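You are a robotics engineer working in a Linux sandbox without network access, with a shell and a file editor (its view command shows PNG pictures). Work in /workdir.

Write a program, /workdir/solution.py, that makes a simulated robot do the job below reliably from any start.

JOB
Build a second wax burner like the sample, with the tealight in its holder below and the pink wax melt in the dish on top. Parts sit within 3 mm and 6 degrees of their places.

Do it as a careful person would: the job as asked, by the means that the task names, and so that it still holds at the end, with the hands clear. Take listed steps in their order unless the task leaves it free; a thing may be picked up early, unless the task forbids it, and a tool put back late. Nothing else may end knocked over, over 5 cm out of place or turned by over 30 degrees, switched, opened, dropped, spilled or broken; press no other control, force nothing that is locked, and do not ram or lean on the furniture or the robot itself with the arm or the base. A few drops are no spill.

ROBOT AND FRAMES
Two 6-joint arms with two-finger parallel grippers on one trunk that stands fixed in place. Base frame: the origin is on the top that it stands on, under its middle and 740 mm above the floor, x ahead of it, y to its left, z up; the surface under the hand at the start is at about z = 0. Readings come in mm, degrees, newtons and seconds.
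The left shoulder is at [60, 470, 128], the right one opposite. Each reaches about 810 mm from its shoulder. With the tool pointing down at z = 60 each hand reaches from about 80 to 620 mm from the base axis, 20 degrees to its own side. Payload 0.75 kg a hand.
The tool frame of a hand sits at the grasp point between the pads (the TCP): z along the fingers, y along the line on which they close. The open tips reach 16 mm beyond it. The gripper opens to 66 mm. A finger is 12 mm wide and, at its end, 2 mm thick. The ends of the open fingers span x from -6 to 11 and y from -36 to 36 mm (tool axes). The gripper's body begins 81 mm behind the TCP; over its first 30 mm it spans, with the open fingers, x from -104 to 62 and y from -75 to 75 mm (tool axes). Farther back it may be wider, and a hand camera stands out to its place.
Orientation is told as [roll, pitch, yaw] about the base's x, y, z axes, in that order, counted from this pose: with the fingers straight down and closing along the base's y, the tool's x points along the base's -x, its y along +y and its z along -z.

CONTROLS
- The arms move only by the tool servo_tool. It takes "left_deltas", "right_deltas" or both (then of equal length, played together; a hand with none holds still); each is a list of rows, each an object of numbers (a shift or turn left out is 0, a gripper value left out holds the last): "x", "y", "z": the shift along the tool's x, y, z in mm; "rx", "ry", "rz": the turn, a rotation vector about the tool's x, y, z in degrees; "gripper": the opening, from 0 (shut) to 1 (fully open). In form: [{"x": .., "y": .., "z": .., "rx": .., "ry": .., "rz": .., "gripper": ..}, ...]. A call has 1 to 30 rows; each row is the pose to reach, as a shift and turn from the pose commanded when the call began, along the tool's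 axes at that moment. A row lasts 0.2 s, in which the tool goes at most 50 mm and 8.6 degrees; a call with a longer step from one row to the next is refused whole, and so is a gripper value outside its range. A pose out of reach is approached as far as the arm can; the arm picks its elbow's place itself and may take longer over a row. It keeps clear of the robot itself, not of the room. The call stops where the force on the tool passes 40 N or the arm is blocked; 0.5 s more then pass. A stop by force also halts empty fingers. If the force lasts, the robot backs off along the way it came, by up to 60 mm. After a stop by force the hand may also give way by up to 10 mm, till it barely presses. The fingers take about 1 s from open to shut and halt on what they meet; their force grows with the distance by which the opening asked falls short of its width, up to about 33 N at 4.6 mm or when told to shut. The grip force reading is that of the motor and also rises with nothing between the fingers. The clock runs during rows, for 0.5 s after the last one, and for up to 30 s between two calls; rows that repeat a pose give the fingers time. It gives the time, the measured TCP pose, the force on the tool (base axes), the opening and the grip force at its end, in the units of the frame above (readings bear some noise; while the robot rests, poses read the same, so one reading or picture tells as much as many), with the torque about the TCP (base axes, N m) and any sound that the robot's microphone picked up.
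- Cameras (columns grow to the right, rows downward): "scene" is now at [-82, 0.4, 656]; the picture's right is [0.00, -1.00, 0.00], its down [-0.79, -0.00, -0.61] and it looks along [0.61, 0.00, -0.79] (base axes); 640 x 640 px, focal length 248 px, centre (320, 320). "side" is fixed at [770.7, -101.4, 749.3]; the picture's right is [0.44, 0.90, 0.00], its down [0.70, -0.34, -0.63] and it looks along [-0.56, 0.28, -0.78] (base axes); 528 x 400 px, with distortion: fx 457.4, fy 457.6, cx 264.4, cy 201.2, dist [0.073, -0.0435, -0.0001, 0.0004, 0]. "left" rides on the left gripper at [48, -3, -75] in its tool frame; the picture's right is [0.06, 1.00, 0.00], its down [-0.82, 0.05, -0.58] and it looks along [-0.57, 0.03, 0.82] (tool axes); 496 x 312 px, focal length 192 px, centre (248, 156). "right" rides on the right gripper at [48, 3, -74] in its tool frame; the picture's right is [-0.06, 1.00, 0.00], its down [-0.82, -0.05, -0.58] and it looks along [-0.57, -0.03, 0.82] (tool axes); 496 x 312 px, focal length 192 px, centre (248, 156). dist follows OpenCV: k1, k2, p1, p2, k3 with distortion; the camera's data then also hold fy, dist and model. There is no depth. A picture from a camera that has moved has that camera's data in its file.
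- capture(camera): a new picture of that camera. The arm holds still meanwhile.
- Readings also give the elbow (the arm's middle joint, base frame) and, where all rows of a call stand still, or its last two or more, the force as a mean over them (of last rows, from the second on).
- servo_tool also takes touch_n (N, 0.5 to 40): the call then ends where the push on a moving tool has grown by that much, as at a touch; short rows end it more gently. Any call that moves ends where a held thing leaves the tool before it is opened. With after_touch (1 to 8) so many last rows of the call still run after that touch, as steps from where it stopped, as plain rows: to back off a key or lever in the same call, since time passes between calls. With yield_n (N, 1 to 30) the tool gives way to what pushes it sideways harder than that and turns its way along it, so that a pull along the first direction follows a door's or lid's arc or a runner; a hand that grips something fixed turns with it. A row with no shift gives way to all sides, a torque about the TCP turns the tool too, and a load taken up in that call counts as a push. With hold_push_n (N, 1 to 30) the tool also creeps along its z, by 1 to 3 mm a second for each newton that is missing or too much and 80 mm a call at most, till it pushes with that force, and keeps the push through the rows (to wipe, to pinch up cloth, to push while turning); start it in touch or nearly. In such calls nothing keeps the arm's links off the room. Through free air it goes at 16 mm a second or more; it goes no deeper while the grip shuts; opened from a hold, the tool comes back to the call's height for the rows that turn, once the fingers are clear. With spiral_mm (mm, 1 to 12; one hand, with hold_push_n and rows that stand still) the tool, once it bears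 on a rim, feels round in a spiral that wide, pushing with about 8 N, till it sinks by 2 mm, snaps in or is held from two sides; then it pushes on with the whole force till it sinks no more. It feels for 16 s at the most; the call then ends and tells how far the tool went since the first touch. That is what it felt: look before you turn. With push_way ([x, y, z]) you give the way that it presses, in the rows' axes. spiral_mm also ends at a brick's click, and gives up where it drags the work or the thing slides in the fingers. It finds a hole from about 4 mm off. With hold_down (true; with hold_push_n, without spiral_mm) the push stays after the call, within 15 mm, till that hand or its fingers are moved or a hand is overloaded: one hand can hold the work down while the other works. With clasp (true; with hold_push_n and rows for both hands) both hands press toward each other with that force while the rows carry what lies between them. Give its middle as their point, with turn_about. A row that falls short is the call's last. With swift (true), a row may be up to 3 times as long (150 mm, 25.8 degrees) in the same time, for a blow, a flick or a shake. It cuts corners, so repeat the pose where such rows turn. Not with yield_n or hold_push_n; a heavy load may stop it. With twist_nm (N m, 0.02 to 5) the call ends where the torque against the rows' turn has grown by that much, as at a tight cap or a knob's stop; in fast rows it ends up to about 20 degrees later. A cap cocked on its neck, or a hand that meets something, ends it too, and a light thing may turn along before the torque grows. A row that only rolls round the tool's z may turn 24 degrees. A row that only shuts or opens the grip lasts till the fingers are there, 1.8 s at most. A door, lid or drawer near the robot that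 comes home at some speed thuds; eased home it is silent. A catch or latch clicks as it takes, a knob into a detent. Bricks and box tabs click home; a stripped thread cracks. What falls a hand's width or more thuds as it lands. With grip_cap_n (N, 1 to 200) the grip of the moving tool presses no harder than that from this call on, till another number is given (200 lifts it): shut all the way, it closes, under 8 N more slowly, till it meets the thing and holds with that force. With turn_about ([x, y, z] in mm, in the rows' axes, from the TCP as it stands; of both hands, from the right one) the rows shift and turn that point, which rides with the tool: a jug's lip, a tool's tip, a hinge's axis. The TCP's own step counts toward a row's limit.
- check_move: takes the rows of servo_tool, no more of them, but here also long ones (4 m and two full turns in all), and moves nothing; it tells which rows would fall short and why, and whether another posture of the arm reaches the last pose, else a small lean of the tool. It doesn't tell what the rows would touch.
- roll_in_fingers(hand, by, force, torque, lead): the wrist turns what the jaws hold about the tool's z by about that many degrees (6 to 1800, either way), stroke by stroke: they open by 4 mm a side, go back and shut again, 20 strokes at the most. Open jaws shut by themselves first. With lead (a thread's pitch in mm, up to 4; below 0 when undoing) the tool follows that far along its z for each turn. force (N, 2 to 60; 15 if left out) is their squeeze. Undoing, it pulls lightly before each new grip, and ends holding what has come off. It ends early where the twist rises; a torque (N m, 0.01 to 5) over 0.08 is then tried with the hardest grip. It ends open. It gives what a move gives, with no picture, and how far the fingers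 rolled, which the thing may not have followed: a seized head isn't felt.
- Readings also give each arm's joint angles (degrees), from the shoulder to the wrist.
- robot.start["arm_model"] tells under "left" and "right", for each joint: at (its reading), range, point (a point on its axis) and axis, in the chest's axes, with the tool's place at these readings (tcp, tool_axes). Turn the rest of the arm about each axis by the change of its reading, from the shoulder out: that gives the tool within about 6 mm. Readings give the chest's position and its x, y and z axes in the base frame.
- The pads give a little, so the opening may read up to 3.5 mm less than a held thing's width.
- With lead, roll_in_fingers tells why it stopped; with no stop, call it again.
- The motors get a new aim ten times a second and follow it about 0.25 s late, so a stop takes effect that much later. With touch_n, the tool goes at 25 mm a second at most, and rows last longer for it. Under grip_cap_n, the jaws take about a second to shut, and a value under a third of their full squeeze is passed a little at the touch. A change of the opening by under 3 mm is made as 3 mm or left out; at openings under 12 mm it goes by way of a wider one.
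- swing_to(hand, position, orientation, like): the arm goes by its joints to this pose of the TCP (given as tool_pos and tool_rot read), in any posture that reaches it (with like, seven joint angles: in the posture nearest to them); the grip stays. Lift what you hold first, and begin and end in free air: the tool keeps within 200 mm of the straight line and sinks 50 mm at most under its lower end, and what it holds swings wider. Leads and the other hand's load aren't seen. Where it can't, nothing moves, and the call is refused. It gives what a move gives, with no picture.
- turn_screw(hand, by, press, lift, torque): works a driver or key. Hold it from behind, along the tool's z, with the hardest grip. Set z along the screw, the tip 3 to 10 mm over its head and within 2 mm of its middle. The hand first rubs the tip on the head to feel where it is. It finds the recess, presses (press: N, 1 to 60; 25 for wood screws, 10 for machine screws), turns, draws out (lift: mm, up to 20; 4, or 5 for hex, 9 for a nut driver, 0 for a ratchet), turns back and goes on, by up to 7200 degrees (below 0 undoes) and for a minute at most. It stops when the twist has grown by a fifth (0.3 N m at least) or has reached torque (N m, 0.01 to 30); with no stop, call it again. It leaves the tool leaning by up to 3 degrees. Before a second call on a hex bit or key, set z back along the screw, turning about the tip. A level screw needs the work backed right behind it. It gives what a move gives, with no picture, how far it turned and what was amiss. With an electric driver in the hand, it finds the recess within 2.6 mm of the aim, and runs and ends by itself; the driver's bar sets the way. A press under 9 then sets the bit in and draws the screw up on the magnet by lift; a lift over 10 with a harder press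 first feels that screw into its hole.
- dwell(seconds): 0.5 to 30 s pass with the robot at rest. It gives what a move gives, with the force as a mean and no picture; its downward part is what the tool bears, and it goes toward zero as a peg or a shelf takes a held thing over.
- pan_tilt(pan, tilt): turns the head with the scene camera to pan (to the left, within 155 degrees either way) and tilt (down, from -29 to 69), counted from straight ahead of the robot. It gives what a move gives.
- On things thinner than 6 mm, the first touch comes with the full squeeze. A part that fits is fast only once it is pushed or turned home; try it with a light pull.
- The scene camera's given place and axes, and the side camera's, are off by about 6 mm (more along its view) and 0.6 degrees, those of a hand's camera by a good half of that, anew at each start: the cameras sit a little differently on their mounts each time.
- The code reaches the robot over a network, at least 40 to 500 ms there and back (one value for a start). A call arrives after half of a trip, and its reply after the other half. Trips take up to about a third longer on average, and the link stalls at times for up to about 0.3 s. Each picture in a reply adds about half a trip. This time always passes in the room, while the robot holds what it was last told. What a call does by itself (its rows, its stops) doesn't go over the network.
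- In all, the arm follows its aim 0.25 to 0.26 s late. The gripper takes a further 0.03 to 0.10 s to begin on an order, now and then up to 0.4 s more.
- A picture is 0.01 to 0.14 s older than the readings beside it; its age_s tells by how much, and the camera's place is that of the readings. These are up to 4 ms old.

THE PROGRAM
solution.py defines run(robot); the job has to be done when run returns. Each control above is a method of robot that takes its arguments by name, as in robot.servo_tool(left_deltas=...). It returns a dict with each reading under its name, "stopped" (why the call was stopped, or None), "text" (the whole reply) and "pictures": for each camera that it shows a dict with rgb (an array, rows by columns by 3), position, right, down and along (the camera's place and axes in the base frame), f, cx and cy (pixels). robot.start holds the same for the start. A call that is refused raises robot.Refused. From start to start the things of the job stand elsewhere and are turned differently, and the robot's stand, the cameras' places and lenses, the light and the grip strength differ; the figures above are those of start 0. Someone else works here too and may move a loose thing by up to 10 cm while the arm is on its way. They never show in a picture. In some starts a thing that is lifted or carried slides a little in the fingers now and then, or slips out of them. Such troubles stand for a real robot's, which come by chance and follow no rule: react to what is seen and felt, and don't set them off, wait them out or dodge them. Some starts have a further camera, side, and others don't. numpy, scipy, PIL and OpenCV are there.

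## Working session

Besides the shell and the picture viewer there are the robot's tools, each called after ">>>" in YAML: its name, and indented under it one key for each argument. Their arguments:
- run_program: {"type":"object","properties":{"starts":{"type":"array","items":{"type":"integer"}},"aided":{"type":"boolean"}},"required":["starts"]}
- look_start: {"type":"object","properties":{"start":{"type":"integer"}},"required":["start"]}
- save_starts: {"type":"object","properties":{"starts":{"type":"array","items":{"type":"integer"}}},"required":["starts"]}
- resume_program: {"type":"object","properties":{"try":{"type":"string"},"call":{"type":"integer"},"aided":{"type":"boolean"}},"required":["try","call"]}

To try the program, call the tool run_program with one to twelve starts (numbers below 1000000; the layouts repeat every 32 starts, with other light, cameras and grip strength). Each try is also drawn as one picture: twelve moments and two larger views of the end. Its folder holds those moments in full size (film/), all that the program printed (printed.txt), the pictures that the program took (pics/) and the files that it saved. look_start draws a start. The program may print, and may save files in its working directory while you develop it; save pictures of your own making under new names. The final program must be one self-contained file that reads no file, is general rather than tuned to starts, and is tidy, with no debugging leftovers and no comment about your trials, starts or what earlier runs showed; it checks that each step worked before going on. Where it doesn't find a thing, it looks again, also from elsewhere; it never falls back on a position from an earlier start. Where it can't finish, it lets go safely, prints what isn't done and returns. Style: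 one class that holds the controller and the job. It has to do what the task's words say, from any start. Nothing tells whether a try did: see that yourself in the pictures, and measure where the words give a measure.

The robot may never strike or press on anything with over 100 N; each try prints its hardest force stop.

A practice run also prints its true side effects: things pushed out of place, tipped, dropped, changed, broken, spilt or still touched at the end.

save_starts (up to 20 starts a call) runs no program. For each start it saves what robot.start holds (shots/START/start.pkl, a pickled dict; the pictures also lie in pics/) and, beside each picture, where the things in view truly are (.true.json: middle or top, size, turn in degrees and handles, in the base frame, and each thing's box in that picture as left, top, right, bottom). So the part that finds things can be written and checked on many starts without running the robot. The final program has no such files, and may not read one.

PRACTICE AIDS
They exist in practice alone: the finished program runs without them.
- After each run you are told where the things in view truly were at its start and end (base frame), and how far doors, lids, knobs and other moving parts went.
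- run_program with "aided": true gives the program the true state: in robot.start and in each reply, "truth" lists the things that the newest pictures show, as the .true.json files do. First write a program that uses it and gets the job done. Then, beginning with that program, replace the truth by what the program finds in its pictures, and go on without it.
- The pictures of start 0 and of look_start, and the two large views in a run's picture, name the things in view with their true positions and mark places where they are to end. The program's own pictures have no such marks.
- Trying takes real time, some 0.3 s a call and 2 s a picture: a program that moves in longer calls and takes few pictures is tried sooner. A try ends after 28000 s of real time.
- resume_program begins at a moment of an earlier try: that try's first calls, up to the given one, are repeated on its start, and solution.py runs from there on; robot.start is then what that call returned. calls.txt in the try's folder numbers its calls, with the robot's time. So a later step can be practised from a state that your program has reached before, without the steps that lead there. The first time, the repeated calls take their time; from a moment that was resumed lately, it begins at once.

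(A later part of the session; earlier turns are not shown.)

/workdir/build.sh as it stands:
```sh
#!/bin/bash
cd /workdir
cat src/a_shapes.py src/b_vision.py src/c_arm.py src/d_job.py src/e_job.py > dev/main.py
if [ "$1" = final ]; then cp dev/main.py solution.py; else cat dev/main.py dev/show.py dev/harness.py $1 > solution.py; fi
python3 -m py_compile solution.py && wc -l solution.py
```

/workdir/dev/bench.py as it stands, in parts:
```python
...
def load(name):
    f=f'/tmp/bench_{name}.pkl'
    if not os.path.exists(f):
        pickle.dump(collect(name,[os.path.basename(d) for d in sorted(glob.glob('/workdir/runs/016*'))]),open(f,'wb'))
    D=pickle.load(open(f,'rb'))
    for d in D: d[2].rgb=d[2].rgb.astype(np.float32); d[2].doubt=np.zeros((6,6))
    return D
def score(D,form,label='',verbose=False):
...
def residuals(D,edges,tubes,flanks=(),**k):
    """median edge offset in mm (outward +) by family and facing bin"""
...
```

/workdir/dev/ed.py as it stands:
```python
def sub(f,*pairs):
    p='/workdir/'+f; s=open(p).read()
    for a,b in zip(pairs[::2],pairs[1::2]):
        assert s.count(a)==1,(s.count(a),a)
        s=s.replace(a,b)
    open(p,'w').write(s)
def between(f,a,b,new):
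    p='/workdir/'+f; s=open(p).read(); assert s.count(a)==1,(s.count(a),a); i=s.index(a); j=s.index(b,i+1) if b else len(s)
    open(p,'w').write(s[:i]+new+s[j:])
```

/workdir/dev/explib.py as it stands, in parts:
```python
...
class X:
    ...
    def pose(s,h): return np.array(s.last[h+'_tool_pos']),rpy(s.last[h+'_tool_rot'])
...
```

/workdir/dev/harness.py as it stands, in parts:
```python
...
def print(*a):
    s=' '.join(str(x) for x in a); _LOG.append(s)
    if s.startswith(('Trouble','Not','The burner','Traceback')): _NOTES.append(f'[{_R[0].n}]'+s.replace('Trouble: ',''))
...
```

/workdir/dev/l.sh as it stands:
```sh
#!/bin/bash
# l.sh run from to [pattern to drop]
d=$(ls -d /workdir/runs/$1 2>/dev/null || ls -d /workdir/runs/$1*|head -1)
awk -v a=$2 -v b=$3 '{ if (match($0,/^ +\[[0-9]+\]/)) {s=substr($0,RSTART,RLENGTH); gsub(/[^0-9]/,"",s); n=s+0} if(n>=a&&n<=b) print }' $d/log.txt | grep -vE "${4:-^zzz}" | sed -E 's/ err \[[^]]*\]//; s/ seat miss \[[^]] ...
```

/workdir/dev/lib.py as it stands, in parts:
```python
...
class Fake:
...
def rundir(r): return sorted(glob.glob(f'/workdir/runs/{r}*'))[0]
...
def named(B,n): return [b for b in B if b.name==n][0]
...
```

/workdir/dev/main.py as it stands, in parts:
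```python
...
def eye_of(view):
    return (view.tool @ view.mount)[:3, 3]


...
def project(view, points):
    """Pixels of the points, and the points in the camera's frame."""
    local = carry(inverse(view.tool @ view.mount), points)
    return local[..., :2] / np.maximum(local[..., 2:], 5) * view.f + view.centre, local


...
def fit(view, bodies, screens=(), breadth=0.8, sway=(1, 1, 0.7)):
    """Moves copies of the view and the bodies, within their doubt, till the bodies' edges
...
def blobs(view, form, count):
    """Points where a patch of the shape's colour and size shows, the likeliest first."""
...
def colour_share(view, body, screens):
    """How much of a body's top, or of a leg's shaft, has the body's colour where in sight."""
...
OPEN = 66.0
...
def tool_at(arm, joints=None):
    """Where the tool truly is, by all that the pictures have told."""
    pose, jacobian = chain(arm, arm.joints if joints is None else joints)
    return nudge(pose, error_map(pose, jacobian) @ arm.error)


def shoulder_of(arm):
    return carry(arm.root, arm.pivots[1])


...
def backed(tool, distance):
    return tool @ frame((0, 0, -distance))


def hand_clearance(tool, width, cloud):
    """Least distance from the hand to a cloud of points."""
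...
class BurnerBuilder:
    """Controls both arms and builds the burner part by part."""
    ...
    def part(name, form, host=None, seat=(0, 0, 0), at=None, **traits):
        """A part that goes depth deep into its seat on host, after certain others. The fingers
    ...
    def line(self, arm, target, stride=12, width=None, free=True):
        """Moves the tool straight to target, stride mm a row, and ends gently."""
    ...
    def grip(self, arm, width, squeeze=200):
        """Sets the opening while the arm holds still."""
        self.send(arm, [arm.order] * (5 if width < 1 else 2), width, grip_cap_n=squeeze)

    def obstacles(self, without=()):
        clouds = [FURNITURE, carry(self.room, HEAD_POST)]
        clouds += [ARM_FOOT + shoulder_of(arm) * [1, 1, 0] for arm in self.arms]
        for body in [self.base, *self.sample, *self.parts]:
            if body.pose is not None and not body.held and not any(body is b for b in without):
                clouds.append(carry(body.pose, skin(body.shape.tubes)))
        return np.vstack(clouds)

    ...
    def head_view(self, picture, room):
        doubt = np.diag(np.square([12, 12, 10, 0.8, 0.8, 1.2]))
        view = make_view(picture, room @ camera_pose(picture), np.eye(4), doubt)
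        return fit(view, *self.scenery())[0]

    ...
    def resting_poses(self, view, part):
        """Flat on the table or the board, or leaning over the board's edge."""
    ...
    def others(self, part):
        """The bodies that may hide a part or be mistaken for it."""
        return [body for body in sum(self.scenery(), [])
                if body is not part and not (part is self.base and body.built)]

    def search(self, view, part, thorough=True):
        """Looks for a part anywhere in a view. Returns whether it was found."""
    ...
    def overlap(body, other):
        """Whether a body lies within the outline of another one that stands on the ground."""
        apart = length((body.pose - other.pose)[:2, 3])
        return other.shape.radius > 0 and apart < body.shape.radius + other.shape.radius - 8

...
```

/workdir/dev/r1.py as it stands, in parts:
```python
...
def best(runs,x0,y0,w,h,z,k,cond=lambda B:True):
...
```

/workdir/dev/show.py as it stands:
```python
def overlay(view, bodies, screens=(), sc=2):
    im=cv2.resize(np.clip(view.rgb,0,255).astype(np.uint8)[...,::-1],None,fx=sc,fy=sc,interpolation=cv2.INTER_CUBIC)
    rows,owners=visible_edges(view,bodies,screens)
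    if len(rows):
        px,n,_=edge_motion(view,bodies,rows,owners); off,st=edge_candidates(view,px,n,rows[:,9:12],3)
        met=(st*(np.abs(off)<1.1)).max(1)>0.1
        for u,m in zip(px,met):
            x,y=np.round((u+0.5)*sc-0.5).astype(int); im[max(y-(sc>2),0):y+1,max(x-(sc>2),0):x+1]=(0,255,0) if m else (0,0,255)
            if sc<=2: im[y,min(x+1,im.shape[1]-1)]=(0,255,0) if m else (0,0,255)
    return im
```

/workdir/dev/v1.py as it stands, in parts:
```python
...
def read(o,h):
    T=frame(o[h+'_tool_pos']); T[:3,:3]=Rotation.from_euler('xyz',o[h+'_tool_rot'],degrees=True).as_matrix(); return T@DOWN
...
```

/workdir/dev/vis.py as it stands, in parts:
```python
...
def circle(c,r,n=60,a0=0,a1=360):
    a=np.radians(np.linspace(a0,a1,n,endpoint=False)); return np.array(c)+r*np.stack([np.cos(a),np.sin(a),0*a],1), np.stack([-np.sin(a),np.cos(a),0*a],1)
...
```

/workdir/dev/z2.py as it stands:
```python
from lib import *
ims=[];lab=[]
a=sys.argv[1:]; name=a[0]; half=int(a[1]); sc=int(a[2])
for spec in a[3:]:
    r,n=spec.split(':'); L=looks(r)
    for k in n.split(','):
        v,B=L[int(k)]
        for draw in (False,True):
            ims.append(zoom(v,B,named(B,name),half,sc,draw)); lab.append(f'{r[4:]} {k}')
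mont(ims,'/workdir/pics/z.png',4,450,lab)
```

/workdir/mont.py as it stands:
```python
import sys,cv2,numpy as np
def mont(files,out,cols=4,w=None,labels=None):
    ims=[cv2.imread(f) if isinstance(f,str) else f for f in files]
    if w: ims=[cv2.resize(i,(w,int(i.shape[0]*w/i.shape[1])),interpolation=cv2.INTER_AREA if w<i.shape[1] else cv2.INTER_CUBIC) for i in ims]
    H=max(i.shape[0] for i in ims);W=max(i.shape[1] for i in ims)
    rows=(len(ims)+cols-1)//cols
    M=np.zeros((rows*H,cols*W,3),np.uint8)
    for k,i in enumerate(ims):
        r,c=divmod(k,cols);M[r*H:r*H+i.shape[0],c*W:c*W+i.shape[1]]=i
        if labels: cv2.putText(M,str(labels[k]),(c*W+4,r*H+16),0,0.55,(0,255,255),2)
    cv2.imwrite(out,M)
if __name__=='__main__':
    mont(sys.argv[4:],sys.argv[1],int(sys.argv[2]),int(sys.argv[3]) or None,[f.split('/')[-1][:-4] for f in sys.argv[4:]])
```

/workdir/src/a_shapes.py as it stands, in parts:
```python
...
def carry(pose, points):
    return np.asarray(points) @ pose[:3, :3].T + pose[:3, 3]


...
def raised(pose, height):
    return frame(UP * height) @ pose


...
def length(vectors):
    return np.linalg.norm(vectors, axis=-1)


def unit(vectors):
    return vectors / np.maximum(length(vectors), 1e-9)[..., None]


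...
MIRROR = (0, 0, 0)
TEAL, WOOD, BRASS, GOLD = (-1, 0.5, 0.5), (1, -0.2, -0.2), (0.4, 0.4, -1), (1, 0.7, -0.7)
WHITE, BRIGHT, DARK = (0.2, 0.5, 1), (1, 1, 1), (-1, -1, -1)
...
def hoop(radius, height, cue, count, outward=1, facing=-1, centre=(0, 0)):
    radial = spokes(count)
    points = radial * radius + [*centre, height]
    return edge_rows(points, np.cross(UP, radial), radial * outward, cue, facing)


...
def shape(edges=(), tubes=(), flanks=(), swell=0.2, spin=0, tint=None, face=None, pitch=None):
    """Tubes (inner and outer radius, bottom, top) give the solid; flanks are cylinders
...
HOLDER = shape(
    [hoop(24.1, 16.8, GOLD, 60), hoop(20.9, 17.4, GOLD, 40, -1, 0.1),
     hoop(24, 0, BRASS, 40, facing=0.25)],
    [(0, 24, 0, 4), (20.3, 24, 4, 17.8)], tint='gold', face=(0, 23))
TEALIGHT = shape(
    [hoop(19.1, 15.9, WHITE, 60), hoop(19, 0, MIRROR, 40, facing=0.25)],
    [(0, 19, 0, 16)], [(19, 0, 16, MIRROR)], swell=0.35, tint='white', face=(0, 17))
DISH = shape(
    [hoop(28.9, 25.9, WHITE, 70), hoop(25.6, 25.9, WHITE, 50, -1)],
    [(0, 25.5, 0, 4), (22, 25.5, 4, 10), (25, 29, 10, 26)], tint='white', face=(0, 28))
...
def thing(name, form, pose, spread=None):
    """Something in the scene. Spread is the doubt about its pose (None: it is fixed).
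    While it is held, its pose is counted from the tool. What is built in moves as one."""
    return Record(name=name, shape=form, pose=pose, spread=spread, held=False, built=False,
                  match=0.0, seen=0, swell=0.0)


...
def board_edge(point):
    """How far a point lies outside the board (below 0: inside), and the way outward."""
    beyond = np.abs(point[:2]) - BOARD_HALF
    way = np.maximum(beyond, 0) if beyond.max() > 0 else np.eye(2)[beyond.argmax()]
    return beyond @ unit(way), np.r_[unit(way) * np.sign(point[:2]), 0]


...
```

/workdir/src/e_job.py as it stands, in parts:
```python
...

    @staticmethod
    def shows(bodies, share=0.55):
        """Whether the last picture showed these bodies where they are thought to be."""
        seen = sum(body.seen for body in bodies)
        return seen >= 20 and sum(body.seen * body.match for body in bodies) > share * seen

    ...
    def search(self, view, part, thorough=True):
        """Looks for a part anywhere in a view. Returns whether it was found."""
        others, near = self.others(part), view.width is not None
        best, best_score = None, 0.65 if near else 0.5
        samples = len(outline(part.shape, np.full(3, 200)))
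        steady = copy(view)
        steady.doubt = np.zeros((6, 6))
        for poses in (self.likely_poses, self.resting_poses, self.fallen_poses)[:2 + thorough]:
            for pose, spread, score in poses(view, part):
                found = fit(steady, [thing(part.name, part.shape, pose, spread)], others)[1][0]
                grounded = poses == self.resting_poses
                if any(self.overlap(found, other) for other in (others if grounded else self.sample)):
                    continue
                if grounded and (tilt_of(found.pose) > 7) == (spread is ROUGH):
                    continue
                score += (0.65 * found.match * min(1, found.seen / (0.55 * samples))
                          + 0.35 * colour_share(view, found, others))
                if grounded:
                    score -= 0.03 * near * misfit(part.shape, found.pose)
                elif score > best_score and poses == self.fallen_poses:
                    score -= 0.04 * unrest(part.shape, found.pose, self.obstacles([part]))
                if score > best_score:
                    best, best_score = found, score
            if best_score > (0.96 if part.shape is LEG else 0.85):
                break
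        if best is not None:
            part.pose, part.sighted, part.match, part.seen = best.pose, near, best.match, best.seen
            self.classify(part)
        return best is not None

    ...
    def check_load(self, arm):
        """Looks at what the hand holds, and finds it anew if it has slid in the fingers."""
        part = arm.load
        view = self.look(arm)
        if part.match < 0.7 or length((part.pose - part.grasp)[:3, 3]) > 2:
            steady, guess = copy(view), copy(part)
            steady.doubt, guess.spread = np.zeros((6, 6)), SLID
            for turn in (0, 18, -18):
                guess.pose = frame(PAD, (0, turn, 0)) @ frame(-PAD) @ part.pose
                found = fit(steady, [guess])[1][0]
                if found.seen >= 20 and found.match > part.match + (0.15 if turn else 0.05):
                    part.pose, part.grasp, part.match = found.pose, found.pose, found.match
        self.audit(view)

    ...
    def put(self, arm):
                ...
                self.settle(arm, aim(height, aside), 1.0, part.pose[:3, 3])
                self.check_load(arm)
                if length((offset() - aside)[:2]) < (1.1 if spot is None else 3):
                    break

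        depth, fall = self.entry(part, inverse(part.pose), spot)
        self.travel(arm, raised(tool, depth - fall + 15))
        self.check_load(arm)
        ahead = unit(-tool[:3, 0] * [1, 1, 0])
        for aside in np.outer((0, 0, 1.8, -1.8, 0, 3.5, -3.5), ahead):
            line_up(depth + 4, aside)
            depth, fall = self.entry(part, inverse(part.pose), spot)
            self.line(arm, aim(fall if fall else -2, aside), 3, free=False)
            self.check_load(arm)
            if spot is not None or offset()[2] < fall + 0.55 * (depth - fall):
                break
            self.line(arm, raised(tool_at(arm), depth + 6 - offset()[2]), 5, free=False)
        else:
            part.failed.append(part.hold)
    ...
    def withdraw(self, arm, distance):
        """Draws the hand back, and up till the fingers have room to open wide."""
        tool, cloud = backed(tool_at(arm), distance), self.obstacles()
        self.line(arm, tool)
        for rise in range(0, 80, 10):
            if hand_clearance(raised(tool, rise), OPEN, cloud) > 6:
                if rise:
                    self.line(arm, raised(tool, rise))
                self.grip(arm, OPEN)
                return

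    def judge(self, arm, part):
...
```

```bash
cd /workdir/dev; cat > b1.py <<'E'
from bench import *
D=load('holder'); T=[(0, 24, 0, 4), (20.3, 24, 4, 17.8)]
for lab,e in dict(
 e=[hoop(23.95,16.9,MIRROR,60),hoop(20.85,17.7,MIRROR,50,-1),hoop(24,0.6,MIRROR,60,facing=0.08)],
 ).items(): score(D,shape(e,T),lab,True); residuals(D,e,T)
D=load('tealight'); T=[(0, 19, 0, 16)]; F=[(19, 0, 16, MIRROR)]
score(D,TEALIGHT,'old',True)
for lab,e in dict(
 a=[hoop(19.1, 15.9, WHITE, 60), hoop(19, 0, MIRROR, 60, facing=0.08)],
 b=[hoop(19.1, 15.9, MIRROR, 60), hoop(19, 0, MIRROR, 60, facing=0.08)],
 ).items(): score(D,shape(e,T,F),lab,True); residuals(D,e,T)
E
cat > b2.py <<'E'
from bench import *
D=load('dish'); T=DISH.tubes
score(D,DISH,'old',True)
for lab,e in dict(
 a=[hoop(28.9, 25.9, WHITE, 70), hoop(25.6, 25.9, WHITE, 50, -1)],
 b=[hoop(28.9, 25.9, MIRROR, 70), hoop(25.6, 25.9, MIRROR, 50, -1)],
 ).items(): score(D,shape(e,T),lab,True); residuals(D,e,T)
E
python3 b1.py > /tmp/o1 & python3 b2.py; wait; cat /tmp/o1;  python3 z2.py tealight 62 4 016_start18:61,68,78 016_start17:51,55 016_start25:59
```

```text
old held 49 match [0.78 0.81 0.88] seen 119.0 dx dz tilt [ 0.03  0.09 -0.17] [0.3  0.77 0.43] margin [0.78 0.81 0.88] free tilt [ 0.14 -0.02  0.03] | rest 80 [0.87 0.96] -0.05 []
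a held 49 match [0.78 0.81 0.88] seen 119.0 dx dz tilt [ 0.03  0.09 -0.17] [0.3  0.77 0.43] margin [0.78 0.81 0.88] free tilt [ 0.14 -0.02  0.03] | rest 80 [0.87 0.96] -0.05 []
  fam 0  0.01(0.99) -0.04(0.99) -0.08(1.00)  0.02(1.00) -0.05(0.97)  0.07(0.96)  0.04(1.00)
  fam 1  0.11(0.92)  0.07(1.00) -0.11(0.97) -0.06(0.96)  0.11(0.99)  0.05(1.00)  0.22(1.00)
b held 49 match [0.84 0.89 0.93] seen 119.0 dx dz tilt [0.11 0.08 0.06] [0.33 0.83 0.42] margin [0.84 0.89 0.93] free tilt [ 0.14  0.05 -0.  ] | rest 80 [0.91 0.97] -0.04 []
  fam 0  0.01(1.00) -0.06(1.00) -0.07(1.00)  0.04(1.00) -0.02(0.99)  0.05(0.99)  0.02(0.95)
  fam 1  0.15(0.95)  0.09(0.99)  0.04(0.99)  0.02(0.98)  0.08(0.99)  0.06(1.00)  0.20(1.00)
e held 42 match [0.9  0.93 0.95] seen 124.0 dx dz tilt [ 0.42 -0.42  0.67] [0.32 0.37 0.81] margin [0.05 0.16 0.95] free tilt [ 0.36  0.34 -0.13] | rest 73 [0.92 0.98] 0.05 ['16:23 0.96/0.82', '20:33 0.98/0.94', '23:51 0.94/0.82', '23:55 0.94/0.83']
  fam 0  0.13(1.00)  0.03(1.00) -0.04(1.00)  0.09(1.00)  0.11(1.00)  0.11(1.00)  0.02(0.97)
  fam 1 -0.08(0.94)  0.01(0.99)  0.05(1.00) -0.04(0.98) -0.10(0.96) -0.01(0.99)  0.03(1.00)
  fam 2      -           -           -       0.10(0.97)  0.08(1.00) -0.02(1.00) -0.07(1.00)
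old held 39 match [0.86 0.89 0.96] seen 66.0 dx dz tilt [-0.05  0.36 -0.02] [0.62 1.38 0.92] margin [0.86 0.89 0.96] free tilt [0.47 0.13 0.15] | rest 67 [0.88 0.97] -0.03 []
a held 39 match [0.8  0.86 0.95] seen 80.0 dx dz tilt [0.15 0.23 0.41] [0.86 1.43 1.2 ] margin [0.8  0.86 0.95] free tilt [0.44 0.31 0.19] | rest 67 [0.84 0.97] -0.01 []
  fam 0 -0.17(1.00)  0.08(1.00)  0.15(1.00)  0.14(0.99)  0.02(0.99) -0.11(1.00) -0.10(1.00)
  fam 1      -           -           -       0.06(0.88)  0.13(0.88) -0.05(0.89)  0.10(0.93)
b held 39 match [0.87 0.92 0.98] seen 80.0 dx dz tilt [0.14 0.26 0.31] [0.85 0.98 1.03] margin [-0.05  0.03  0.97] free tilt [ 1.33 -0.45 -0.02] | rest 67 [0.86 0.98] 0.01 ['15:107 0.90/0.95', '19:60 0.94/0.90', '19:64 1.00/0.96', '21:62 0.96/0.96', '21:64 0.93/0.93', '23:76 0.98/0.95', '23:79 0.99/0.96']
  fam 0 -0.32(1.00)  0.00(1.00)  0.19(1.00)  0.16(1.00)  0.01(1.00) -0.04(1.00) -0.03(1.00)
  fam 1      -           -           -       0.10(0.91)  0.06(0.88) -0.02(0.89)  0.10(0.93)Traceback (most recent call last):
  File "/workdir/dev/z2.py", line 7, in <module>
    v,B=L[int(k)]
        ~^^^^^^^^
KeyError: 51
```

```bash
cd /workdir; dev/l.sh 016_start17 44 76 "travel" | sed -E 's/ base:.* (holder)/ \1/; s/ corr \[[^]]*\]//' | cut -c1-170; echo; dev/l.sh 016_start25 54 70 "travel" | sed -E 's/ base:.* (holder)/ \1/; s/ corr \[[^]]*\]//'| cut -c1-170
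```

```text
 [44] look left pick tool [-139.2 -65.4 36.] w 58.1 hits 147/155 tealight:0.91/82 ring:0.97/34
 tealight at [-140. -66.7 9.] ax(-0.0,-0.0) TRUE-est [0.4 -0.2 0.5] tilt 0 base [0.1 -0.2 0.]
 [45] grip 0 -> 36.7 force 15.8
 [46] pick n=7 miss [0.7 0.6 -6. 0.4 -0.2 0.1] F [1.1 -1. -1.8] w 36.7
 [47] look left check_load tool [-139.2 -64.8 64.] w 36.7 hits 136/138 tealight:0.97/71 ring:1.00/28
 tealight held [-9.8 0 -24.4] ax(23.0,0.0) at [-139.1 -64.5 37.8] ax(-0.8,-1.5) TRUE-est [0.5 -0.1 -0.2] tilt 1 base [0.1 -0.2 0.]
== tealight put 47 73.5
 [49] look left check_load tool [-0.6 38.3 81.1] w 36.7 hits 375/386 holder:1.00/41 tealight:0.96/71 ring:0.98/44
 tealight held [-9.9 0 -24.4] ax(23.0,-0.1) at [-1.1 37.9 54.8] ax(0.3,0.1) TRUE-est [0.4 0.1 -0.3] tilt 1 base [0.2 -0.4 0.]
 [50] settle n=2 miss [1.1 2. 1.2 0 -0.1 0.2] F [-1.3 0.5 -0.9] w 36.7
 [51] settle n=2 miss [0.2 -0.2 -0.9 0 -0.2 0.] F [-0.6 0.2 -1.4] w 36.7
 [52] look left check_load tool [-0.3 38.3 69.4] w 36.7 hits 328/341 holder:1.00/37 tealight:0.99/71 ring:1.00/17
 tealight held [-9.9 0 -24.4] ax(23.0,0.0) at [-0.6 38. 43.1] ax(-0.1,-0.0) TRUE-est [-0.1 0.1 -0.6] tilt 1 base [0.2 -0.4 -0.]
 [53] put n=5 miss [-1. -1.7 3.7 -0.4 0.1 -0.] F [0.1 0.9 4.1] w 36.7
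 [54] look left check_load tool [-1.3 37.4 63.6] w 36.7 hits 303/317 holder:1.00/35 tealight:1.00/68
 tealight held [-10.3 -0.1 -23.6] ax(22.7,-0.0) at [-1.2 37.4 37.8] ax(0.3,0.7) TRUE-est [-0.5 -0.6 -0.3] tilt 2 base [0.1 -0.3 0.]
 [55] put n=3 miss [1.1 -0.5 2.1 -0.2 -0.2 0.2] F [-0.2 -0.3 -1.1] w 36.7
 [56] settle n=2 miss [-0.1 -0.1 0.8 0 -0.1 -0.2] F [0.5 0.2 1.] w 36.7
 [57] look left check_load tool [-1.4 37.1 70.7] w 36.7 hits 327/340 holder:0.97/38 tealight:0.97/71 ring:1.00/19
 tealight held [-9.9 -0.1 -24.1] ax(22.4,0.0) at [-1.5 37.1 44.7] ax(0.1,0.1) TRUE-est [-0.1 -0.2 -0.2] tilt 1 base [0.1 -0.3 0.]
 [58] settle n=2 miss [0.4 -0.8 1.2 -0.6 -0.1 -0.2] F [1. -0.3 -1.2] w 36.7
 [59] settle n=2 miss [0.8 0.1 1. -0.1 -0.2 0.1] F [0.2 -0.4 -0.7] w 36.7
 [60] look left check_load tool [0.1 37.8 71.2] w 36.7 hits 331/344 holder:1.00/37 tealight:0.99/72 ring:1.00/17
 tealight held [-9.9 0 -24.2] ax(22.3,-0.1) at [0.1 37.6 45.] ax(-0.2,0.3) TRUE-est [-0.6 -0.6 -0.5] tilt 1 base [0.1 -0.3 0.]
 [61] put n=5 miss [-0.5 -1.7 3.8 -0.4 0.1 0.2] F [-1.4 2.4 2.9] w 36.7
 [62] look left check_load tool [-0.8 36.9 63.6] w 36.7 hits 309/324 holder:0.88/34 tealight:0.99/73
 tealight held [-10.6 -0.1 -23.2] ax(23.0,-0.1) at [-0.2 37.5 38.1] ax(-0.4,0.0) TRUE-est [-1.3 -0.5 -0.6] tilt 2 base [0.1 -0.3 0.]
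 [63] put n=3 miss [1.4 -0.3 1.4 -0.2 0 0.3] F [-0.1 -0.8 -1.2] w 36.7
 [64] settle n=2 miss [1.4 -0.5 0.7 -0.3 -0.2 0.2] F [-0.9 0.6 -0.5] w 36.7
 [65] settle n=2 miss [0.2 1.1 0.5 0.2 0.1 0.4] F [-2.1 1.1 -1.] w 36.7
 [66] settle n=2 miss [0.2 -1.3 -0.2 -0.3 -0.1 0.] F [0.9 -0.7 -0.1] w 36.7
 [67] look left check_load tool [-2.3 33.9 69.7] w 36.7 hits 331/345 holder:1.00/41 tealight:0.97/71 ring:1.00/23
 tealight held [-9.9 -0.1 -24.1] ax(22.4,-0.0) at [-2.5 33.7 43.6] ax(0.4,0.6) TRUE-est [0.1 0.1 -0.1] tilt 2 base [0. -0.4 0.]
 [68] settle n=2 miss [-1.2 0 0.4 0 0.1 0.2] F [0.2 -2.1 -0.5] w 36.7
 [69] settle n=2 miss [0.1 0.4 -0.8 0.1 0 -0.] F [-1.1 0.1 -1.4] w 36.7
 [70] look left check_load tool [-1. 36.5 69.1] w 36.7 hits 329/341 holder:1.00/39 tealight:0.99/71 ring:1.00/19
 tealight held [-9.9 0 -24.2] ax(22.3,-0.1) at [-1. 36.6 43.] ax(-0.1,0.0) TRUE-est [-0.5 -0.6 -0.5] tilt 1 base [0.2 -0.8 0.]
 [71] put n=5 miss [-2.1 -1.7 5.7 -0.5 0.7 0.3] F [-1.5 0.5 6.] w 36.7
 [72] look left check_load tool [-3.3 34.9 65.5] w 36.7 hits 289/330 holder:0.34/41 tealight:0.97/71 ring:1.00/19
 tealight held [-9.9 0 -24.1] ax(22.3,-0.1) at [-3.7 34.8 39.5] ax(0.8,0.4) TRUE-est [-0.9 -0.1 0.1] tilt 2 base [0.2 -0.8 0.]
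 [73] put n=3 miss [0.8 0.5 0.5 0.1 0.1 0.2] F [-0.1 -0.3 -1.9] w 36.4
 [74] settle n=2 miss [0.3 -1. 2.3 -0.1 0.1 0.] F [0.6 0 0.3] w 36.4
 [75] settle n=2 miss [0.2 1.2 -0.2 0.3 -0.3 0.2] F [-2. 0.6 -1.2] w 36.4
 [76] settle n=2 miss [-1.3 0.8 0.4 0.2 0.1 0.1] F [0.6 0.2 -0.5] w 36.4

 [54] pick n=7 miss [-0.8 0.5 -1.8 0.2 0 -0.5] F [2.4 -2.1 -1.4] w 36.4
 [55] look left check_load tool [-150.8 -118. 65.9] w 36.4 hits 205/206 tealight:0.99/71 melt:1.00/42
 tealight held [-13.9 -0.1 -22.9] ax(41.9,-0.2) at [-153.8 -110. 40.5] ax(-1.6,-24.5) TRUE-est [-1.6 1. -1.] tilt 22 base [-0.6 -0.6 0.]
== tealight put 55 108.9
 [58] look left check_load tool [-0.5 39.3 84.5] w 36.4 hits 481/536 holder:1.00/53 tealight:0.94/71 leg 1:0.92/72 leg 2:0.93/71
 tealight held [-13.9 -0.1 -23.2] ax(41.1,-0.4) at [4.6 39. 58.] ax(-0.6,-0.1) TRUE-est [1.3 -0.8 -1.5] tilt 3 base [-2.1 -1.4 0.]
 [59] settle n=3 miss [-0.8 0.6 -2. 0.2 0.2 0.1] F [0.9 -1.3 -1.7] w 36.4
 [60] settle n=2 miss [0 0.1 1.4 0 0.1 0.1] F [-1.3 1.5 -1.2] w 36.4
 [61] look left check_load tool [-2.3 38.5 72.2] w 36.4 hits 459/530 holder:1.00/39 tealight:0.97/70 leg 1:0.86/77 leg 2:0.92/76
 tealight held [-13.9 -0.1 -23.2] ax(41.0,-0.5) at [2.5 38.1 45.5] ax(-0.1,-0.0) TRUE-est [0.4 -1.3 -2.] tilt 2 base [-2.1 -1.6 0.]
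 [62] put n=6 miss [-2.3 0 4. -0.5 0.3 -0.4] F [-0.1 -3.1 6.2] w 36.4
 [63] look left check_load tool [-4.1 38.6 63.6] w 36.4 hits 470/550 holder:0.97/37 tealight:1.00/56 leg 1:0.89/89 leg 2:0.90/81
 tealight held [-13.2 -0.2 -23.3] ax(35.1,0.4) at [1.2 37.9 37.4] ax(-5.7,1.5) TRUE-est [1.8 -0.6 -1.8] tilt 8 base [-1.3 -0.9 0.]
 [64] put n=3 miss [-0.1 0.3 0.4 -0.1 0.1 0.] F [0.3 -1.2 -2.2] w 36.4
 [65] settle n=3 miss [0.5 0.2 0.4 -0.1 0 0.1] F [0.6 -1. -0.2] w 36.4
 [66] look left check_load tool [1.5 38.3 71.3] w 36.4 hits 506/565 holder:1.00/39 tealight:0.99/70 leg 1:0.96/89 leg 2:0.97/88
 tealight held [-12.5 -0.2 -24.] ax(34.3,0.4) at [5. 38.1 44.4] ax(-0.7,0.0) TRUE-est [0.1 -1.1 -1.9] tilt 3 base [-1.8 -1.2 0.]
 [67] settle n=2 miss [-0.7 -0.9 0 -0.2 0 -0.2] F [2.6 -1.9 -1.3] w 36.4
 [68] settle n=2 miss [0.7 0.9 0.6 0.1 0 -0.] F [0. 0.1 -1.4] w 36.4
 [69] settle n=2 miss [-0.2 0.1 0.4 0 0.1 0.] F [2. -1.3 -0.3] w 36.4
 [70] look left check_load tool [0.6 38.8 71.2] w 36.4 hits 487/570 holder:1.00/40 tealight:1.00/70 leg 1:0.92/89 leg 2:0.91/88
 tealight held [-12.6 -0.1 -24.] ax(34.4,0.2) at [3.7 38.8 44.3] ax(0.2,-0.2) TRUE-est [0. -0.9 -1.8] tilt 2 base [-1.7 -0.8 0.]
```

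```bash
cd /workdir/dev; cat > ds2.py <<'E'
from lib import *
import re
for name in ('holder','tealight','leg','dish','melt'):
  out=[]
  for d in sorted(glob.glob(f'/workdir/runs/{sys.argv[1]}*')):
    room=pickle.load(open(d+'/dump.pkl','rb'))[2]
    for blk in open(d+'/log.txt').read().split('\n== ')[1:]:
        h=blk.split('\n')[0]
        if ' put ' in h and h.startswith(name) and 'judged '+name in blk and 'built' in blk:
            m=re.search(r'line<put n=\d+ miss \[(.*?)\] F \[(.*?)\]',blk); hand=re.search(r'look (\w+)',blk)[1]
            sm=re.findall(r'seat miss \[(.*?)\] TRUE-est \[(.*?)\] tilt \d+ base \[(.*?)\]',blk[:m.start()])[-1]; sm2=re.findall(r'seat miss \[(.*?)\] TRUE-est \[(.*?)\] tilt \d+ base \[(.*?)\]',blk[m.start():])[0]
            f=lambda s:np.array(s.split(),float)
            o=unit((np.array([0,38,0])-carry(room,(60,470 if hand=='left' else -470,0))))[:2]; R=np.array([o,[-o[1],o[0]]])
            miss=f(m[1]); out.append([*R@f(sm[0])[:2],*R@miss[:2],miss[2],f(m[2])[2],*R@f(sm2[0])[:2],*R@(f(sm[1])-f(sm[2]))[:2]])
  out=np.array(out); print(name,'before(rad,tan) | miss rad tan z | Fz | after | true-est'); 
  if name=='tealight': print(out.round(1))
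  print(' mean',out.mean(0),'\n std ',out.std(0))
E
python3 ds2.py 016
```

```text
holder before(rad,tan) | miss rad tan z | Fz | after | true-est
 mean [-0.1  -0.12  0.64 -0.02  2.07  7.2   0.88  0.02 -0.09 -0.18] 
 std  [0.45 0.41 0.43 0.52 0.75 2.72 0.41 0.52 0.47 0.51]
tealight before(rad,tan) | miss rad tan z | Fz | after | true-est
[[ 0.   0.   0.3  0.8  0.6  0.8  0.1  0.6 -1.2 -0.2]
 [-0.3  0.3 -1.3 -0.1 -0.4  1.4 -1.6 -0.1  0.4  0.6]
 [ 0.2  0.5  1.9  0.4  3.7  4.1  0.3 -0.1 -0.2 -0.6]
 [ 0.1  0.6  1.6 -0.1  3.   6.2  0.3 -0.1 -0.3 -1. ]
 [ 1.  -0.3  0.3  0.2  1.8  1.6  0.8 -0.  -1.  -0.5]
 [ 0.5 -0.9 -0.2 -0.4 -0.3  1.7  1.5 -1.5 -0.7  0.8]
 [-0.1  0.4  0.4  0.1 -0.2  1.5  0.6 -0.  -0.1 -0.1]
 [-0.8  0.2  0.3 -0.1 -1.6  0.9 -0.5  0.1  0.4  1. ]
 [ 0.2  0.5  0.2  1.3 -0.2  0.7  0.2  1.  -0.1 -0.1]
 [-0.1 -0.9  0.4  0.4  1.6  4.3 -0.7 -0.7  1.8  0.4]
 [ 0.2 -0.2  1.2 -2.   4.   6.2  1.3 -1.5 -1.6  2. ]
 [ 0.2  0.5  0.6  0.2 -0.8  1.7  0.1 -0.2  0.5 -0.6]]
 mean [ 0.09  0.05  0.49  0.05  0.93  2.59  0.19 -0.21 -0.16  0.14] 
 std  [0.42 0.51 0.8  0.75 1.78 1.96 0.81 0.69 0.86 0.8 ]
leg before(rad,tan) | miss rad tan z | Fz | after | true-est
 mean [0.05 0.15 0.96 0.02 3.34 8.61 0.28 0.12 0.5  0.06] 
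 std  [0.48 0.36 1.04 0.47 1.78 2.28 0.9  0.38 0.46 0.57]
dish before(rad,tan) | miss rad tan z | Fz | after | true-est
 mean [ 0.05 -0.28  1.09 -0.17  1.9   4.88  0.48 -0.17 -0.08  0.14] 
 std  [0.43 0.39 0.7  0.47 0.32 2.14 0.3  0.28 0.5  0.55]
melt before(rad,tan) | miss rad tan z | Fz | after | true-est
 mean [ 0.   -0.09  0.36 -0.22  0.17  1.41  0.6  -0.17 -0.01  0.24] 
 std  [0.57 0.28 0.63 0.46 0.87 0.67 0.78 0.56 0.66 1.04]
```

```bash
cd /workdir; grep -n "search melt" runs/016_start18/log.txt | cut -c1-160; dev/l.sh 016_start18 236 262 "travel|settle" | sed -E 's/ corr \[[^]]*\]//' | cut -c1-170; for s in 15 21 23; do echo "## $s"; grep -E "search|== .*(find|sight)|Trouble" runs/016_start$s/log.txt | grep -E "$([ $s = 15 ] && echo tealight || echo dish)" | cut -c1-150| head -9; done
```

```text
7:  search melt True [-181.5  164.6    0. ] ax(-0.0,0.0) yaw -0.0 1.00/67 TRUE [-181.7  163.7    9. ] tilt 0
71:  search melt True [-569.4  143.7    0. ] ax(0.0,0.0) yaw 0.0 0.65/74 TRUE [-181.7  163.7    9. ] tilt 0
376:  search melt False  0.15/60 TRUE [-181.6  164.7    9. ] tilt 0
382:  search melt False  0.15/60 TRUE [-181.6  164.7    9. ] tilt 0
384:  search melt True [-181.4  165.     0. ] ax(-0.0,0.0) yaw 0.0 1.00/68 TRUE [-181.6  164.7    9. ] tilt 0
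389:  search melt True [-181.1  165.3    0. ] ax(-0.0,0.0) yaw -0.0 1.00/60 TRUE [-181.6  164.7    9. ] tilt 0
428:  search melt True [  0.1  36.5 109. ] ax(-0.0,-0.0) yaw -0.5 0.98/60 TRUE [ -1.1  36.1 118. ] tilt 0
 [236] grip 66 -> 65.9 force 0.1
 [237] release n=4 miss [-0.1 0.1 -1.1 0.2 -0.2 0.] F [0.3 0 -2.1] w 65.9
 [238] withdraw n=4 miss [-0.3 -0.3 -0.3 0 0 0.1] F [1. -0.2 -0.2] w 65.9
 [239] grip 66 -> 65.9 force 0.0
 [240] look left judge tool [-3.7 34.6 176.7] w 65.9 hits 526/528 leg 1:1.00/16 leg 2:0.94/16 leg 3:1.00/16 ring:1.00/113 dish:0.99/120
 dish at [-0.7 37.4 105.5] ax(0.1,0.2) TRUE-est [-1.4 -0.3 -0.5] tilt 0 base [-1. 0.6 0.]
 search dish True [-0.7 37.4 105.] ax(-0.0,-0.0) 1.00/120 TRUE [-2.1 37.2 118.] tilt 0
 judged dish built
 plan melt right cost 1 q [21.7 -5.4 138.6 -1.3 45.3 5.5] lean 0 spot [-160. 260. 0.] 1.0s
== melt pick 240 374.5
 [241] park n=16 miss [-0.8 0.7 0.2 -0.4 0.5 -0.1] F [0.2 -0.4 -1.2] w 65.9
 [243] look right pick tool [-562.9 138.5 66.1] w 58.0 hits 9/60 melt:0.15/60
 melt at [-568.9 142.9 -0.] ax(0.0,0.0) TRUE-est [387.3 21.8 0.] tilt 0 base [-1. 0.6 0.]
 search melt False 0.15/60 TRUE [-181.6 164.7 9.] tilt 0
 [244] pick n=2 miss [0.6 0.4 1.4 -0.4 -0.2 0.4] F [-0.2 0.4 -0.4] w 58.0
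Trouble: the melt is not where it was
== melt find 244 385.2
 [246] look right inspect tool [-569.9 145. 201.8] w 65.9 hits 97/98 
 search melt False 0.15/60 TRUE [-181.6 164.7 9.] tilt 0
 [247] park n=8 miss [-2.4 0 -4.2 1. -0.3 -0.5] F [1.3 0.3 -0.5] w 65.9
 search melt True [-181.4 165. 0.] ax(-0.0,0.0) 1.00/68 TRUE [-181.6 164.7 9.] tilt 0
== melt sight 249 392.3
 [251] look right inspect tool [-177. 168.4 122.2] w 65.9 hits 783/840 base:0.69/100 holder:0.98/46 tealight:0.98/62 leg 1:1.00/70 leg 2:0.99/69 leg 3:1.00/24 ring:0
 melt at [-181.4 165. 0.] ax(-0.0,0.0) TRUE-est [-0.3 -0.2 0.] tilt 0 base [-1.5 1.2 0.]
 search melt True [-181.1 165.3 0.] ax(-0.0,0.0) 1.00/60 TRUE [-181.6 164.7 9.] tilt 0
 plan melt left cost 0 q [66.5 37.7 72.1 0.6 72.7 -4.3] lean 0 spot None 0.0s
== melt pick 251 399.3
 [253] park n=30 miss [0 1.7 -0.8 -0.5 -1.6 0.3] F [2. 0.3 1.4] w 65.9
 [255] look left pick tool [-187. 167.8 66.1] w 58.0 hits 127/130 melt:0.95/60
 melt at [-181.3 165.3 -0.] ax(0.0,0.0) TRUE-est [-0.4 -0.5 0.] tilt 0 base [-1.5 1.2 0.]
 [259] look left pick tool [-185. 163.1 44.2] w 58.0 hits 115/126 melt:0.82/60
 melt at [-181.3 165.1 -0.] ax(0.0,0.0) TRUE-est [-0.3 -0.4 0.] tilt 0 base [-1.5 1.2 0.]
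## 15
  search tealight True [-303.5  -76.7    9. ] ax(0.0,0.0) yaw -0.0 0.81/84 TRUE [-306.   -82.5   18. ] tilt 27
  search tealight True [  46.6 -291.2    0. ] ax(-0.0,0.0) yaw 0.0 0.64/86 TRUE [-306.   -82.5   18. ] tilt 27
  search tealight False  0.36/83 TRUE [-307.   -82.6   18. ] tilt 27
Trouble: the tealight is not where it was
== tealight find 51 97.1
  search tealight False  0.36/83 TRUE [-307.   -82.6   18. ] tilt 27
  search tealight True [-305.8  -75.7    9. ] ax(0.0,0.0) yaw 0.0 0.83/84 TRUE [-307.   -82.6   18. ] tilt 27
== tealight sight 56 107.0
  search tealight True [-302.2  -81.6    8.5] ax(-26.6,-1.9) yaw 1.6 0.98/81 TRUE [-307.   -82.6   18. ] tilt 27
## 21
  search dish True [-184.7  358.7    0. ] ax(0.0,0.0) yaw -0.0 0.46/120 TRUE [-310.4   18.6   20. ] tilt 18
== dish sight 165 304.5
  search dish False  0.46/120 TRUE [-310.4   18.6   19. ] tilt 17
Trouble: the dish is not where it was
== dish find 168 315.6
  search dish False  0.46/120 TRUE [-310.4   18.6   19. ] tilt 17
  search dish False  0.46/120 TRUE [-310.4   18.6   19. ] tilt 17
  search dish True [-309.9   23.1    9. ] ax(-0.0,0.0) yaw -0.0 0.80/120 TRUE [-310.4   18.6   19. ] tilt 17
== dish sight 175 339.1
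## 23
  search dish True [-227.8  358.6    0. ] ax(-0.0,0.0) yaw -0.0 0.46/120 TRUE [-313.4   80.3   19. ] tilt 16
== dish sight 187 288.4
  search dish False  0.46/120 TRUE [-313.4   80.3   19. ] tilt 15
Trouble: the dish is not where it was
== dish find 190 298.2
  search dish True [-312.2   80.6    6.1] ax(-13.9,0.2) yaw -0.2 0.99/69 TRUE [-313.4   80.3   19. ] tilt 15
  search dish True [ -0.3  38.9 105. ] ax(0.0,0.0) yaw 0.3 1.00/120 TRUE [ -0.7  38.  118. ] tilt 0
```

```bash
cd /workdir/dev; python3 - <<'E'
from ed import *
sub('src/a_shapes.py',"""    [hoop(24.1, 16.8, GOLD, 60), hoop(20.9, 17.4, GOLD, 40, -1, 0.1),
     hoop(24, 0, BRASS, 40, facing=0.25)],""","""    [hoop(24, 16.9, MIRROR, 60), hoop(20.85, 17.7, MIRROR, 50, -1),
     hoop(24, 0.6, MIRROR, 60, facing=0.08)],""",
"TEAL, WOOD, BRASS, GOLD = (-1, 0.5, 0.5), (1, -0.2, -0.2), (0.4, 0.4, -1), (1, 0.7, -0.7)","TEAL, WOOD, GOLD = (-1, 0.5, 0.5), (1, -0.2, -0.2), (1, 0.7, -0.7)")
sub('src/e_job.py',
"""    @staticmethod
    def unchecked(view, part, point):
        \"\"\"Whether a place may hold the part: the head does not offer one that a hand found empty.\"\"\"
        return view.width is not None or all(length((point - spot)[:2]) > 25 for spot in part.not_at)
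""","""    def unchecked(self, view, part, point):
        \"\"\"Whether a place may hold the part: the head does not offer one that a hand found empty.\"\"\"
        empty = part.not_at if view.width is None else []
        return (length((point - self.room[:3, 3])[:2]) > 70
                and all(length((point - spot)[:2]) > 25 for spot in empty))
""",
"""        best, best_score = None, 0.65 if near else 0.5
""","""        best, best_score = None, 0.5 if not near else 0.65 if thorough else 0.85
""",
"""                          + 0.35 * colour_share(view, found, others))
""","""                          + 0.35 * colour_share(view, found, others)
                          - max(board_edge(found.pose[:3, 3])[0] - 130, 0) / 1000)
""",
"""            part.pose, part.sighted, part.match, part.seen = best.pose, near, best.match, best.seen
""","""            part.pose, part.match, part.seen = best.pose, best.match, best.seen
            part.sighted = near and length(best.pose[:3, 3] - eye_of(view)) < 340
""",
"""        if part.match < 0.7 or length((part.pose - part.grasp)[:3, 3]) > 2:""","""        if part.match < 0.88 or length((part.pose - part.grasp)[:3, 3]) > 2:""",
"""                if found.seen >= 20 and found.match > part.match + (0.15 if turn else 0.05):
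""","""                if found.seen >= 20 and found.match > max(part.match + (0.12 if turn else 0.04), 0.7):
""",
"""        ahead = unit(-tool[:3, 0] * [1, 1, 0])
        for aside in np.outer((0, 0, 1.8, -1.8, 0, 3.5, -3.5), ahead):
""","""        # An arm that presses down gives way outward, so it aims a little short.
        outward = unit((tool[:3, 3] - shoulder_of(arm)) * [1, 1, 0])
        for aside in np.outer((-0.5, -1.4, 0, 1.2, -2.5, -0.5, 3), outward):
""",
"""        tool, cloud = backed(tool_at(arm), distance), self.obstacles()
        self.line(arm, tool)
        for rise in range(0, 80, 10):
            if hand_clearance(raised(tool, rise), OPEN, cloud) > 6:
                if rise:
                    self.line(arm, raised(tool, rise))
                self.grip(arm, OPEN)
                return
""","""        tool, cloud = backed(tool_at(arm), distance), self.obstacles()
        self.line(arm, tool)
        for rise in range(0, 80, 10):
            if hand_clearance(raised(tool, rise), OPEN, cloud) > 6:
                if rise:
                    self.line(arm, raised(tool, rise))
                self.grip(arm, OPEN)
                return
""")
E
grep -n "BRASS" ../src/*.py; cd ..; ./build.sh; python3 dev/v2.py | awk '/NONE| [0-9][0-9]+.?(,|\])/' | sed -E 's/\[.*\] \[.*\] \[/[/' | cut -c1-130
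```

```text
1760 solution.py
0 ['holder 2', 'tealight 2', 'dish 2', 'melt 1'] 1.1
1 ['holder 1', 'tealight 2', 'dish 1', 'melt 2'] 1.1
2 ['holder 0', 'tealight 6', 'dish 3', 'melt 3'] 1.6
3 ['holder 2', 'tealight 3', 'dish 1', 'melt 7'] 1.0
4 ['holder 1', 'tealight 7', 'dish 4', 'melt 1'] 1.1
5 ['holder 1', 'tealight 5', 'dish 813', 'melt NONE'] 1.0
6 ['holder 2', 'tealight 2', 'dish 1', 'melt 1'] 1.1
7 ['holder NONE', 'tealight 1', 'dish 1', 'melt 1'] 1.1
8 ['holder 0', 'tealight 2', 'dish 34', 'melt 1'] 1.1
9 ['holder 12', 'tealight 2', 'dish 2', 'melt 7'] 1.1
10 ['holder 0', 'tealight 5', 'dish 1', 'melt 12'] 1.1
11 ['holder 3', 'tealight 3', 'dish 2', 'melt 4'] 1.0
12 ['holder 1', 'tealight 5', 'dish 1', 'melt 1'] 1.0
13 ['holder 1', 'tealight 1', 'dish 0', 'melt 0'] 1.0
14 ['holder NONE', 'tealight 2', 'dish 13', 'melt 3'] 1.0
15 ['holder 1', 'tealight 175', 'dish 1', 'melt 1'] 1.0
16 ['holder 2', 'tealight 1', 'dish 2', 'melt 1'] 1.0
17 ['holder 0', 'tealight 0', 'dish 5', 'melt 1'] 1.0
18 ['holder 1', 'tealight 0', 'dish 6', 'melt 1'] 1.0
19 ['holder 2', 'tealight 2', 'dish 1', 'melt 2'] 1.1
20 ['holder 11', 'tealight 11', 'dish 3', 'melt 1'] 1.1
21 ['holder 13', 'tealight 8', 'dish 367', 'melt 1'] 1.0
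22 ['holder 12', 'tealight 1', 'dish 1', 'melt 2'] 1.0
23 ['holder 3', 'tealight 2', 'dish 431', 'melt 1'] 1.0
24 ['holder 0', 'tealight 1', 'dish 5', 'melt 1'] 1.1
25 ['holder 3', 'tealight 8', 'dish 1', 'melt 2'] 1.0
26 ['holder 1', 'tealight 2', 'dish 2', 'melt 2'] 1.0
27 ['holder 1', 'tealight 1', 'dish 1', 'melt 2'] 1.1
28 ['holder 13', 'tealight 1', 'dish 1', 'melt 0'] 1.1
29 ['holder 2', 'tealight 6', 'dish 0', 'melt 4'] 1.1
30 ['holder 1', 'tealight 0', 'dish 1', 'melt 1'] 1.0
31 ['holder 9', 'tealight 2', 'dish 2', 'melt 3'] 1.6
```

```bash
cd /workdir/dev; cat > hv.py <<'E'
from lib import *
ims=[]
for r,name in [('016_start21','dish'),('016_start23','dish'),('016_start15','tealight')]:
    d=rundir(r); f=sorted(glob.glob(d+'/pics/*scene.png'))[1]; pic=json.load(open(f[:-3]+'json')); pic['rgb']=cv2.imread(f)[...,::-1]
    b=BurnerBuilder(Fake(pickle.load(open(f'/workdir/shots/{r.split("start")[1]}/start.pkl','rb')))); b.room=pickle.load(open(d+'/dump.pkl','rb'))[2]
    for a in b.arms: a.root=b.room@a.root
    v=b.head_view(pic,b.room); p=named(b.parts,name)
    pts=list(blobs(v,p.shape,5)); print(r,[x[:2] for x in pts])
    for pose,sp,sc in b.resting_poses(v,p):
        s=copy(v); s.doubt=np.zeros((6,6)); f=fit(s,[thing(name,p.shape,pose,sp)],b.others(p))[1][0]; print('  ',f.pose[:3,3],round(f.match,2),round(colour_share(v,f,[]),2),[o.name for o in b.others(p) if b.overlap(f,o)])
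    im=pic['rgb'][...,::-1].copy()
    for x in pts: cv2.circle(im,tuple(project(v,x)[0].astype(int)),14,(0,0,255),1)
    ims.append(im[150:560,60:580])
mont(ims,'/workdir/pics/z.png',3,600)
E
python3 hv.py
```

```text
016_start21 [array([-310.,   22.]), array([-186.,  358.]), array([-258.,  -90.]), array([288., -28.]), array([-206.,  -64.])]
   [-254.33  -90.73    9.  ] 0.48 0.39 []
   [284.72 -24.41   9.  ] 0.0 0.33 []
   [-203.12  -51.39    9.  ] 0.48 0.26 []
016_start23 [array([-314.,   84.]), array([-226.,  358.]), array([ -22., -206.]), array([188., -82.]), array([-202.,  -88.])]
   [-317.4    77.79   -0.  ] 0.92 0.97 []
   [ -27.47 -197.63   -0.  ] 0.38 0.58 []
   [176.56 -70.42   9.  ] 0.37 0.5 []
   [-203.94  -87.9     9.  ] 0.42 0.42 []
016_start15 [array([-306.,  -82.]), array([-214.,  358.]), array([-144.,  162.]), array([-194.,  358.]), array([-128.,  150.])]
   [-303.68  -76.69    9.  ] 0.81 0.96 []
   [-143.21  155.59    0.  ] 0.88 1.0 []
   [-130.62  149.78    0.  ] 0.75 1.0 []
```

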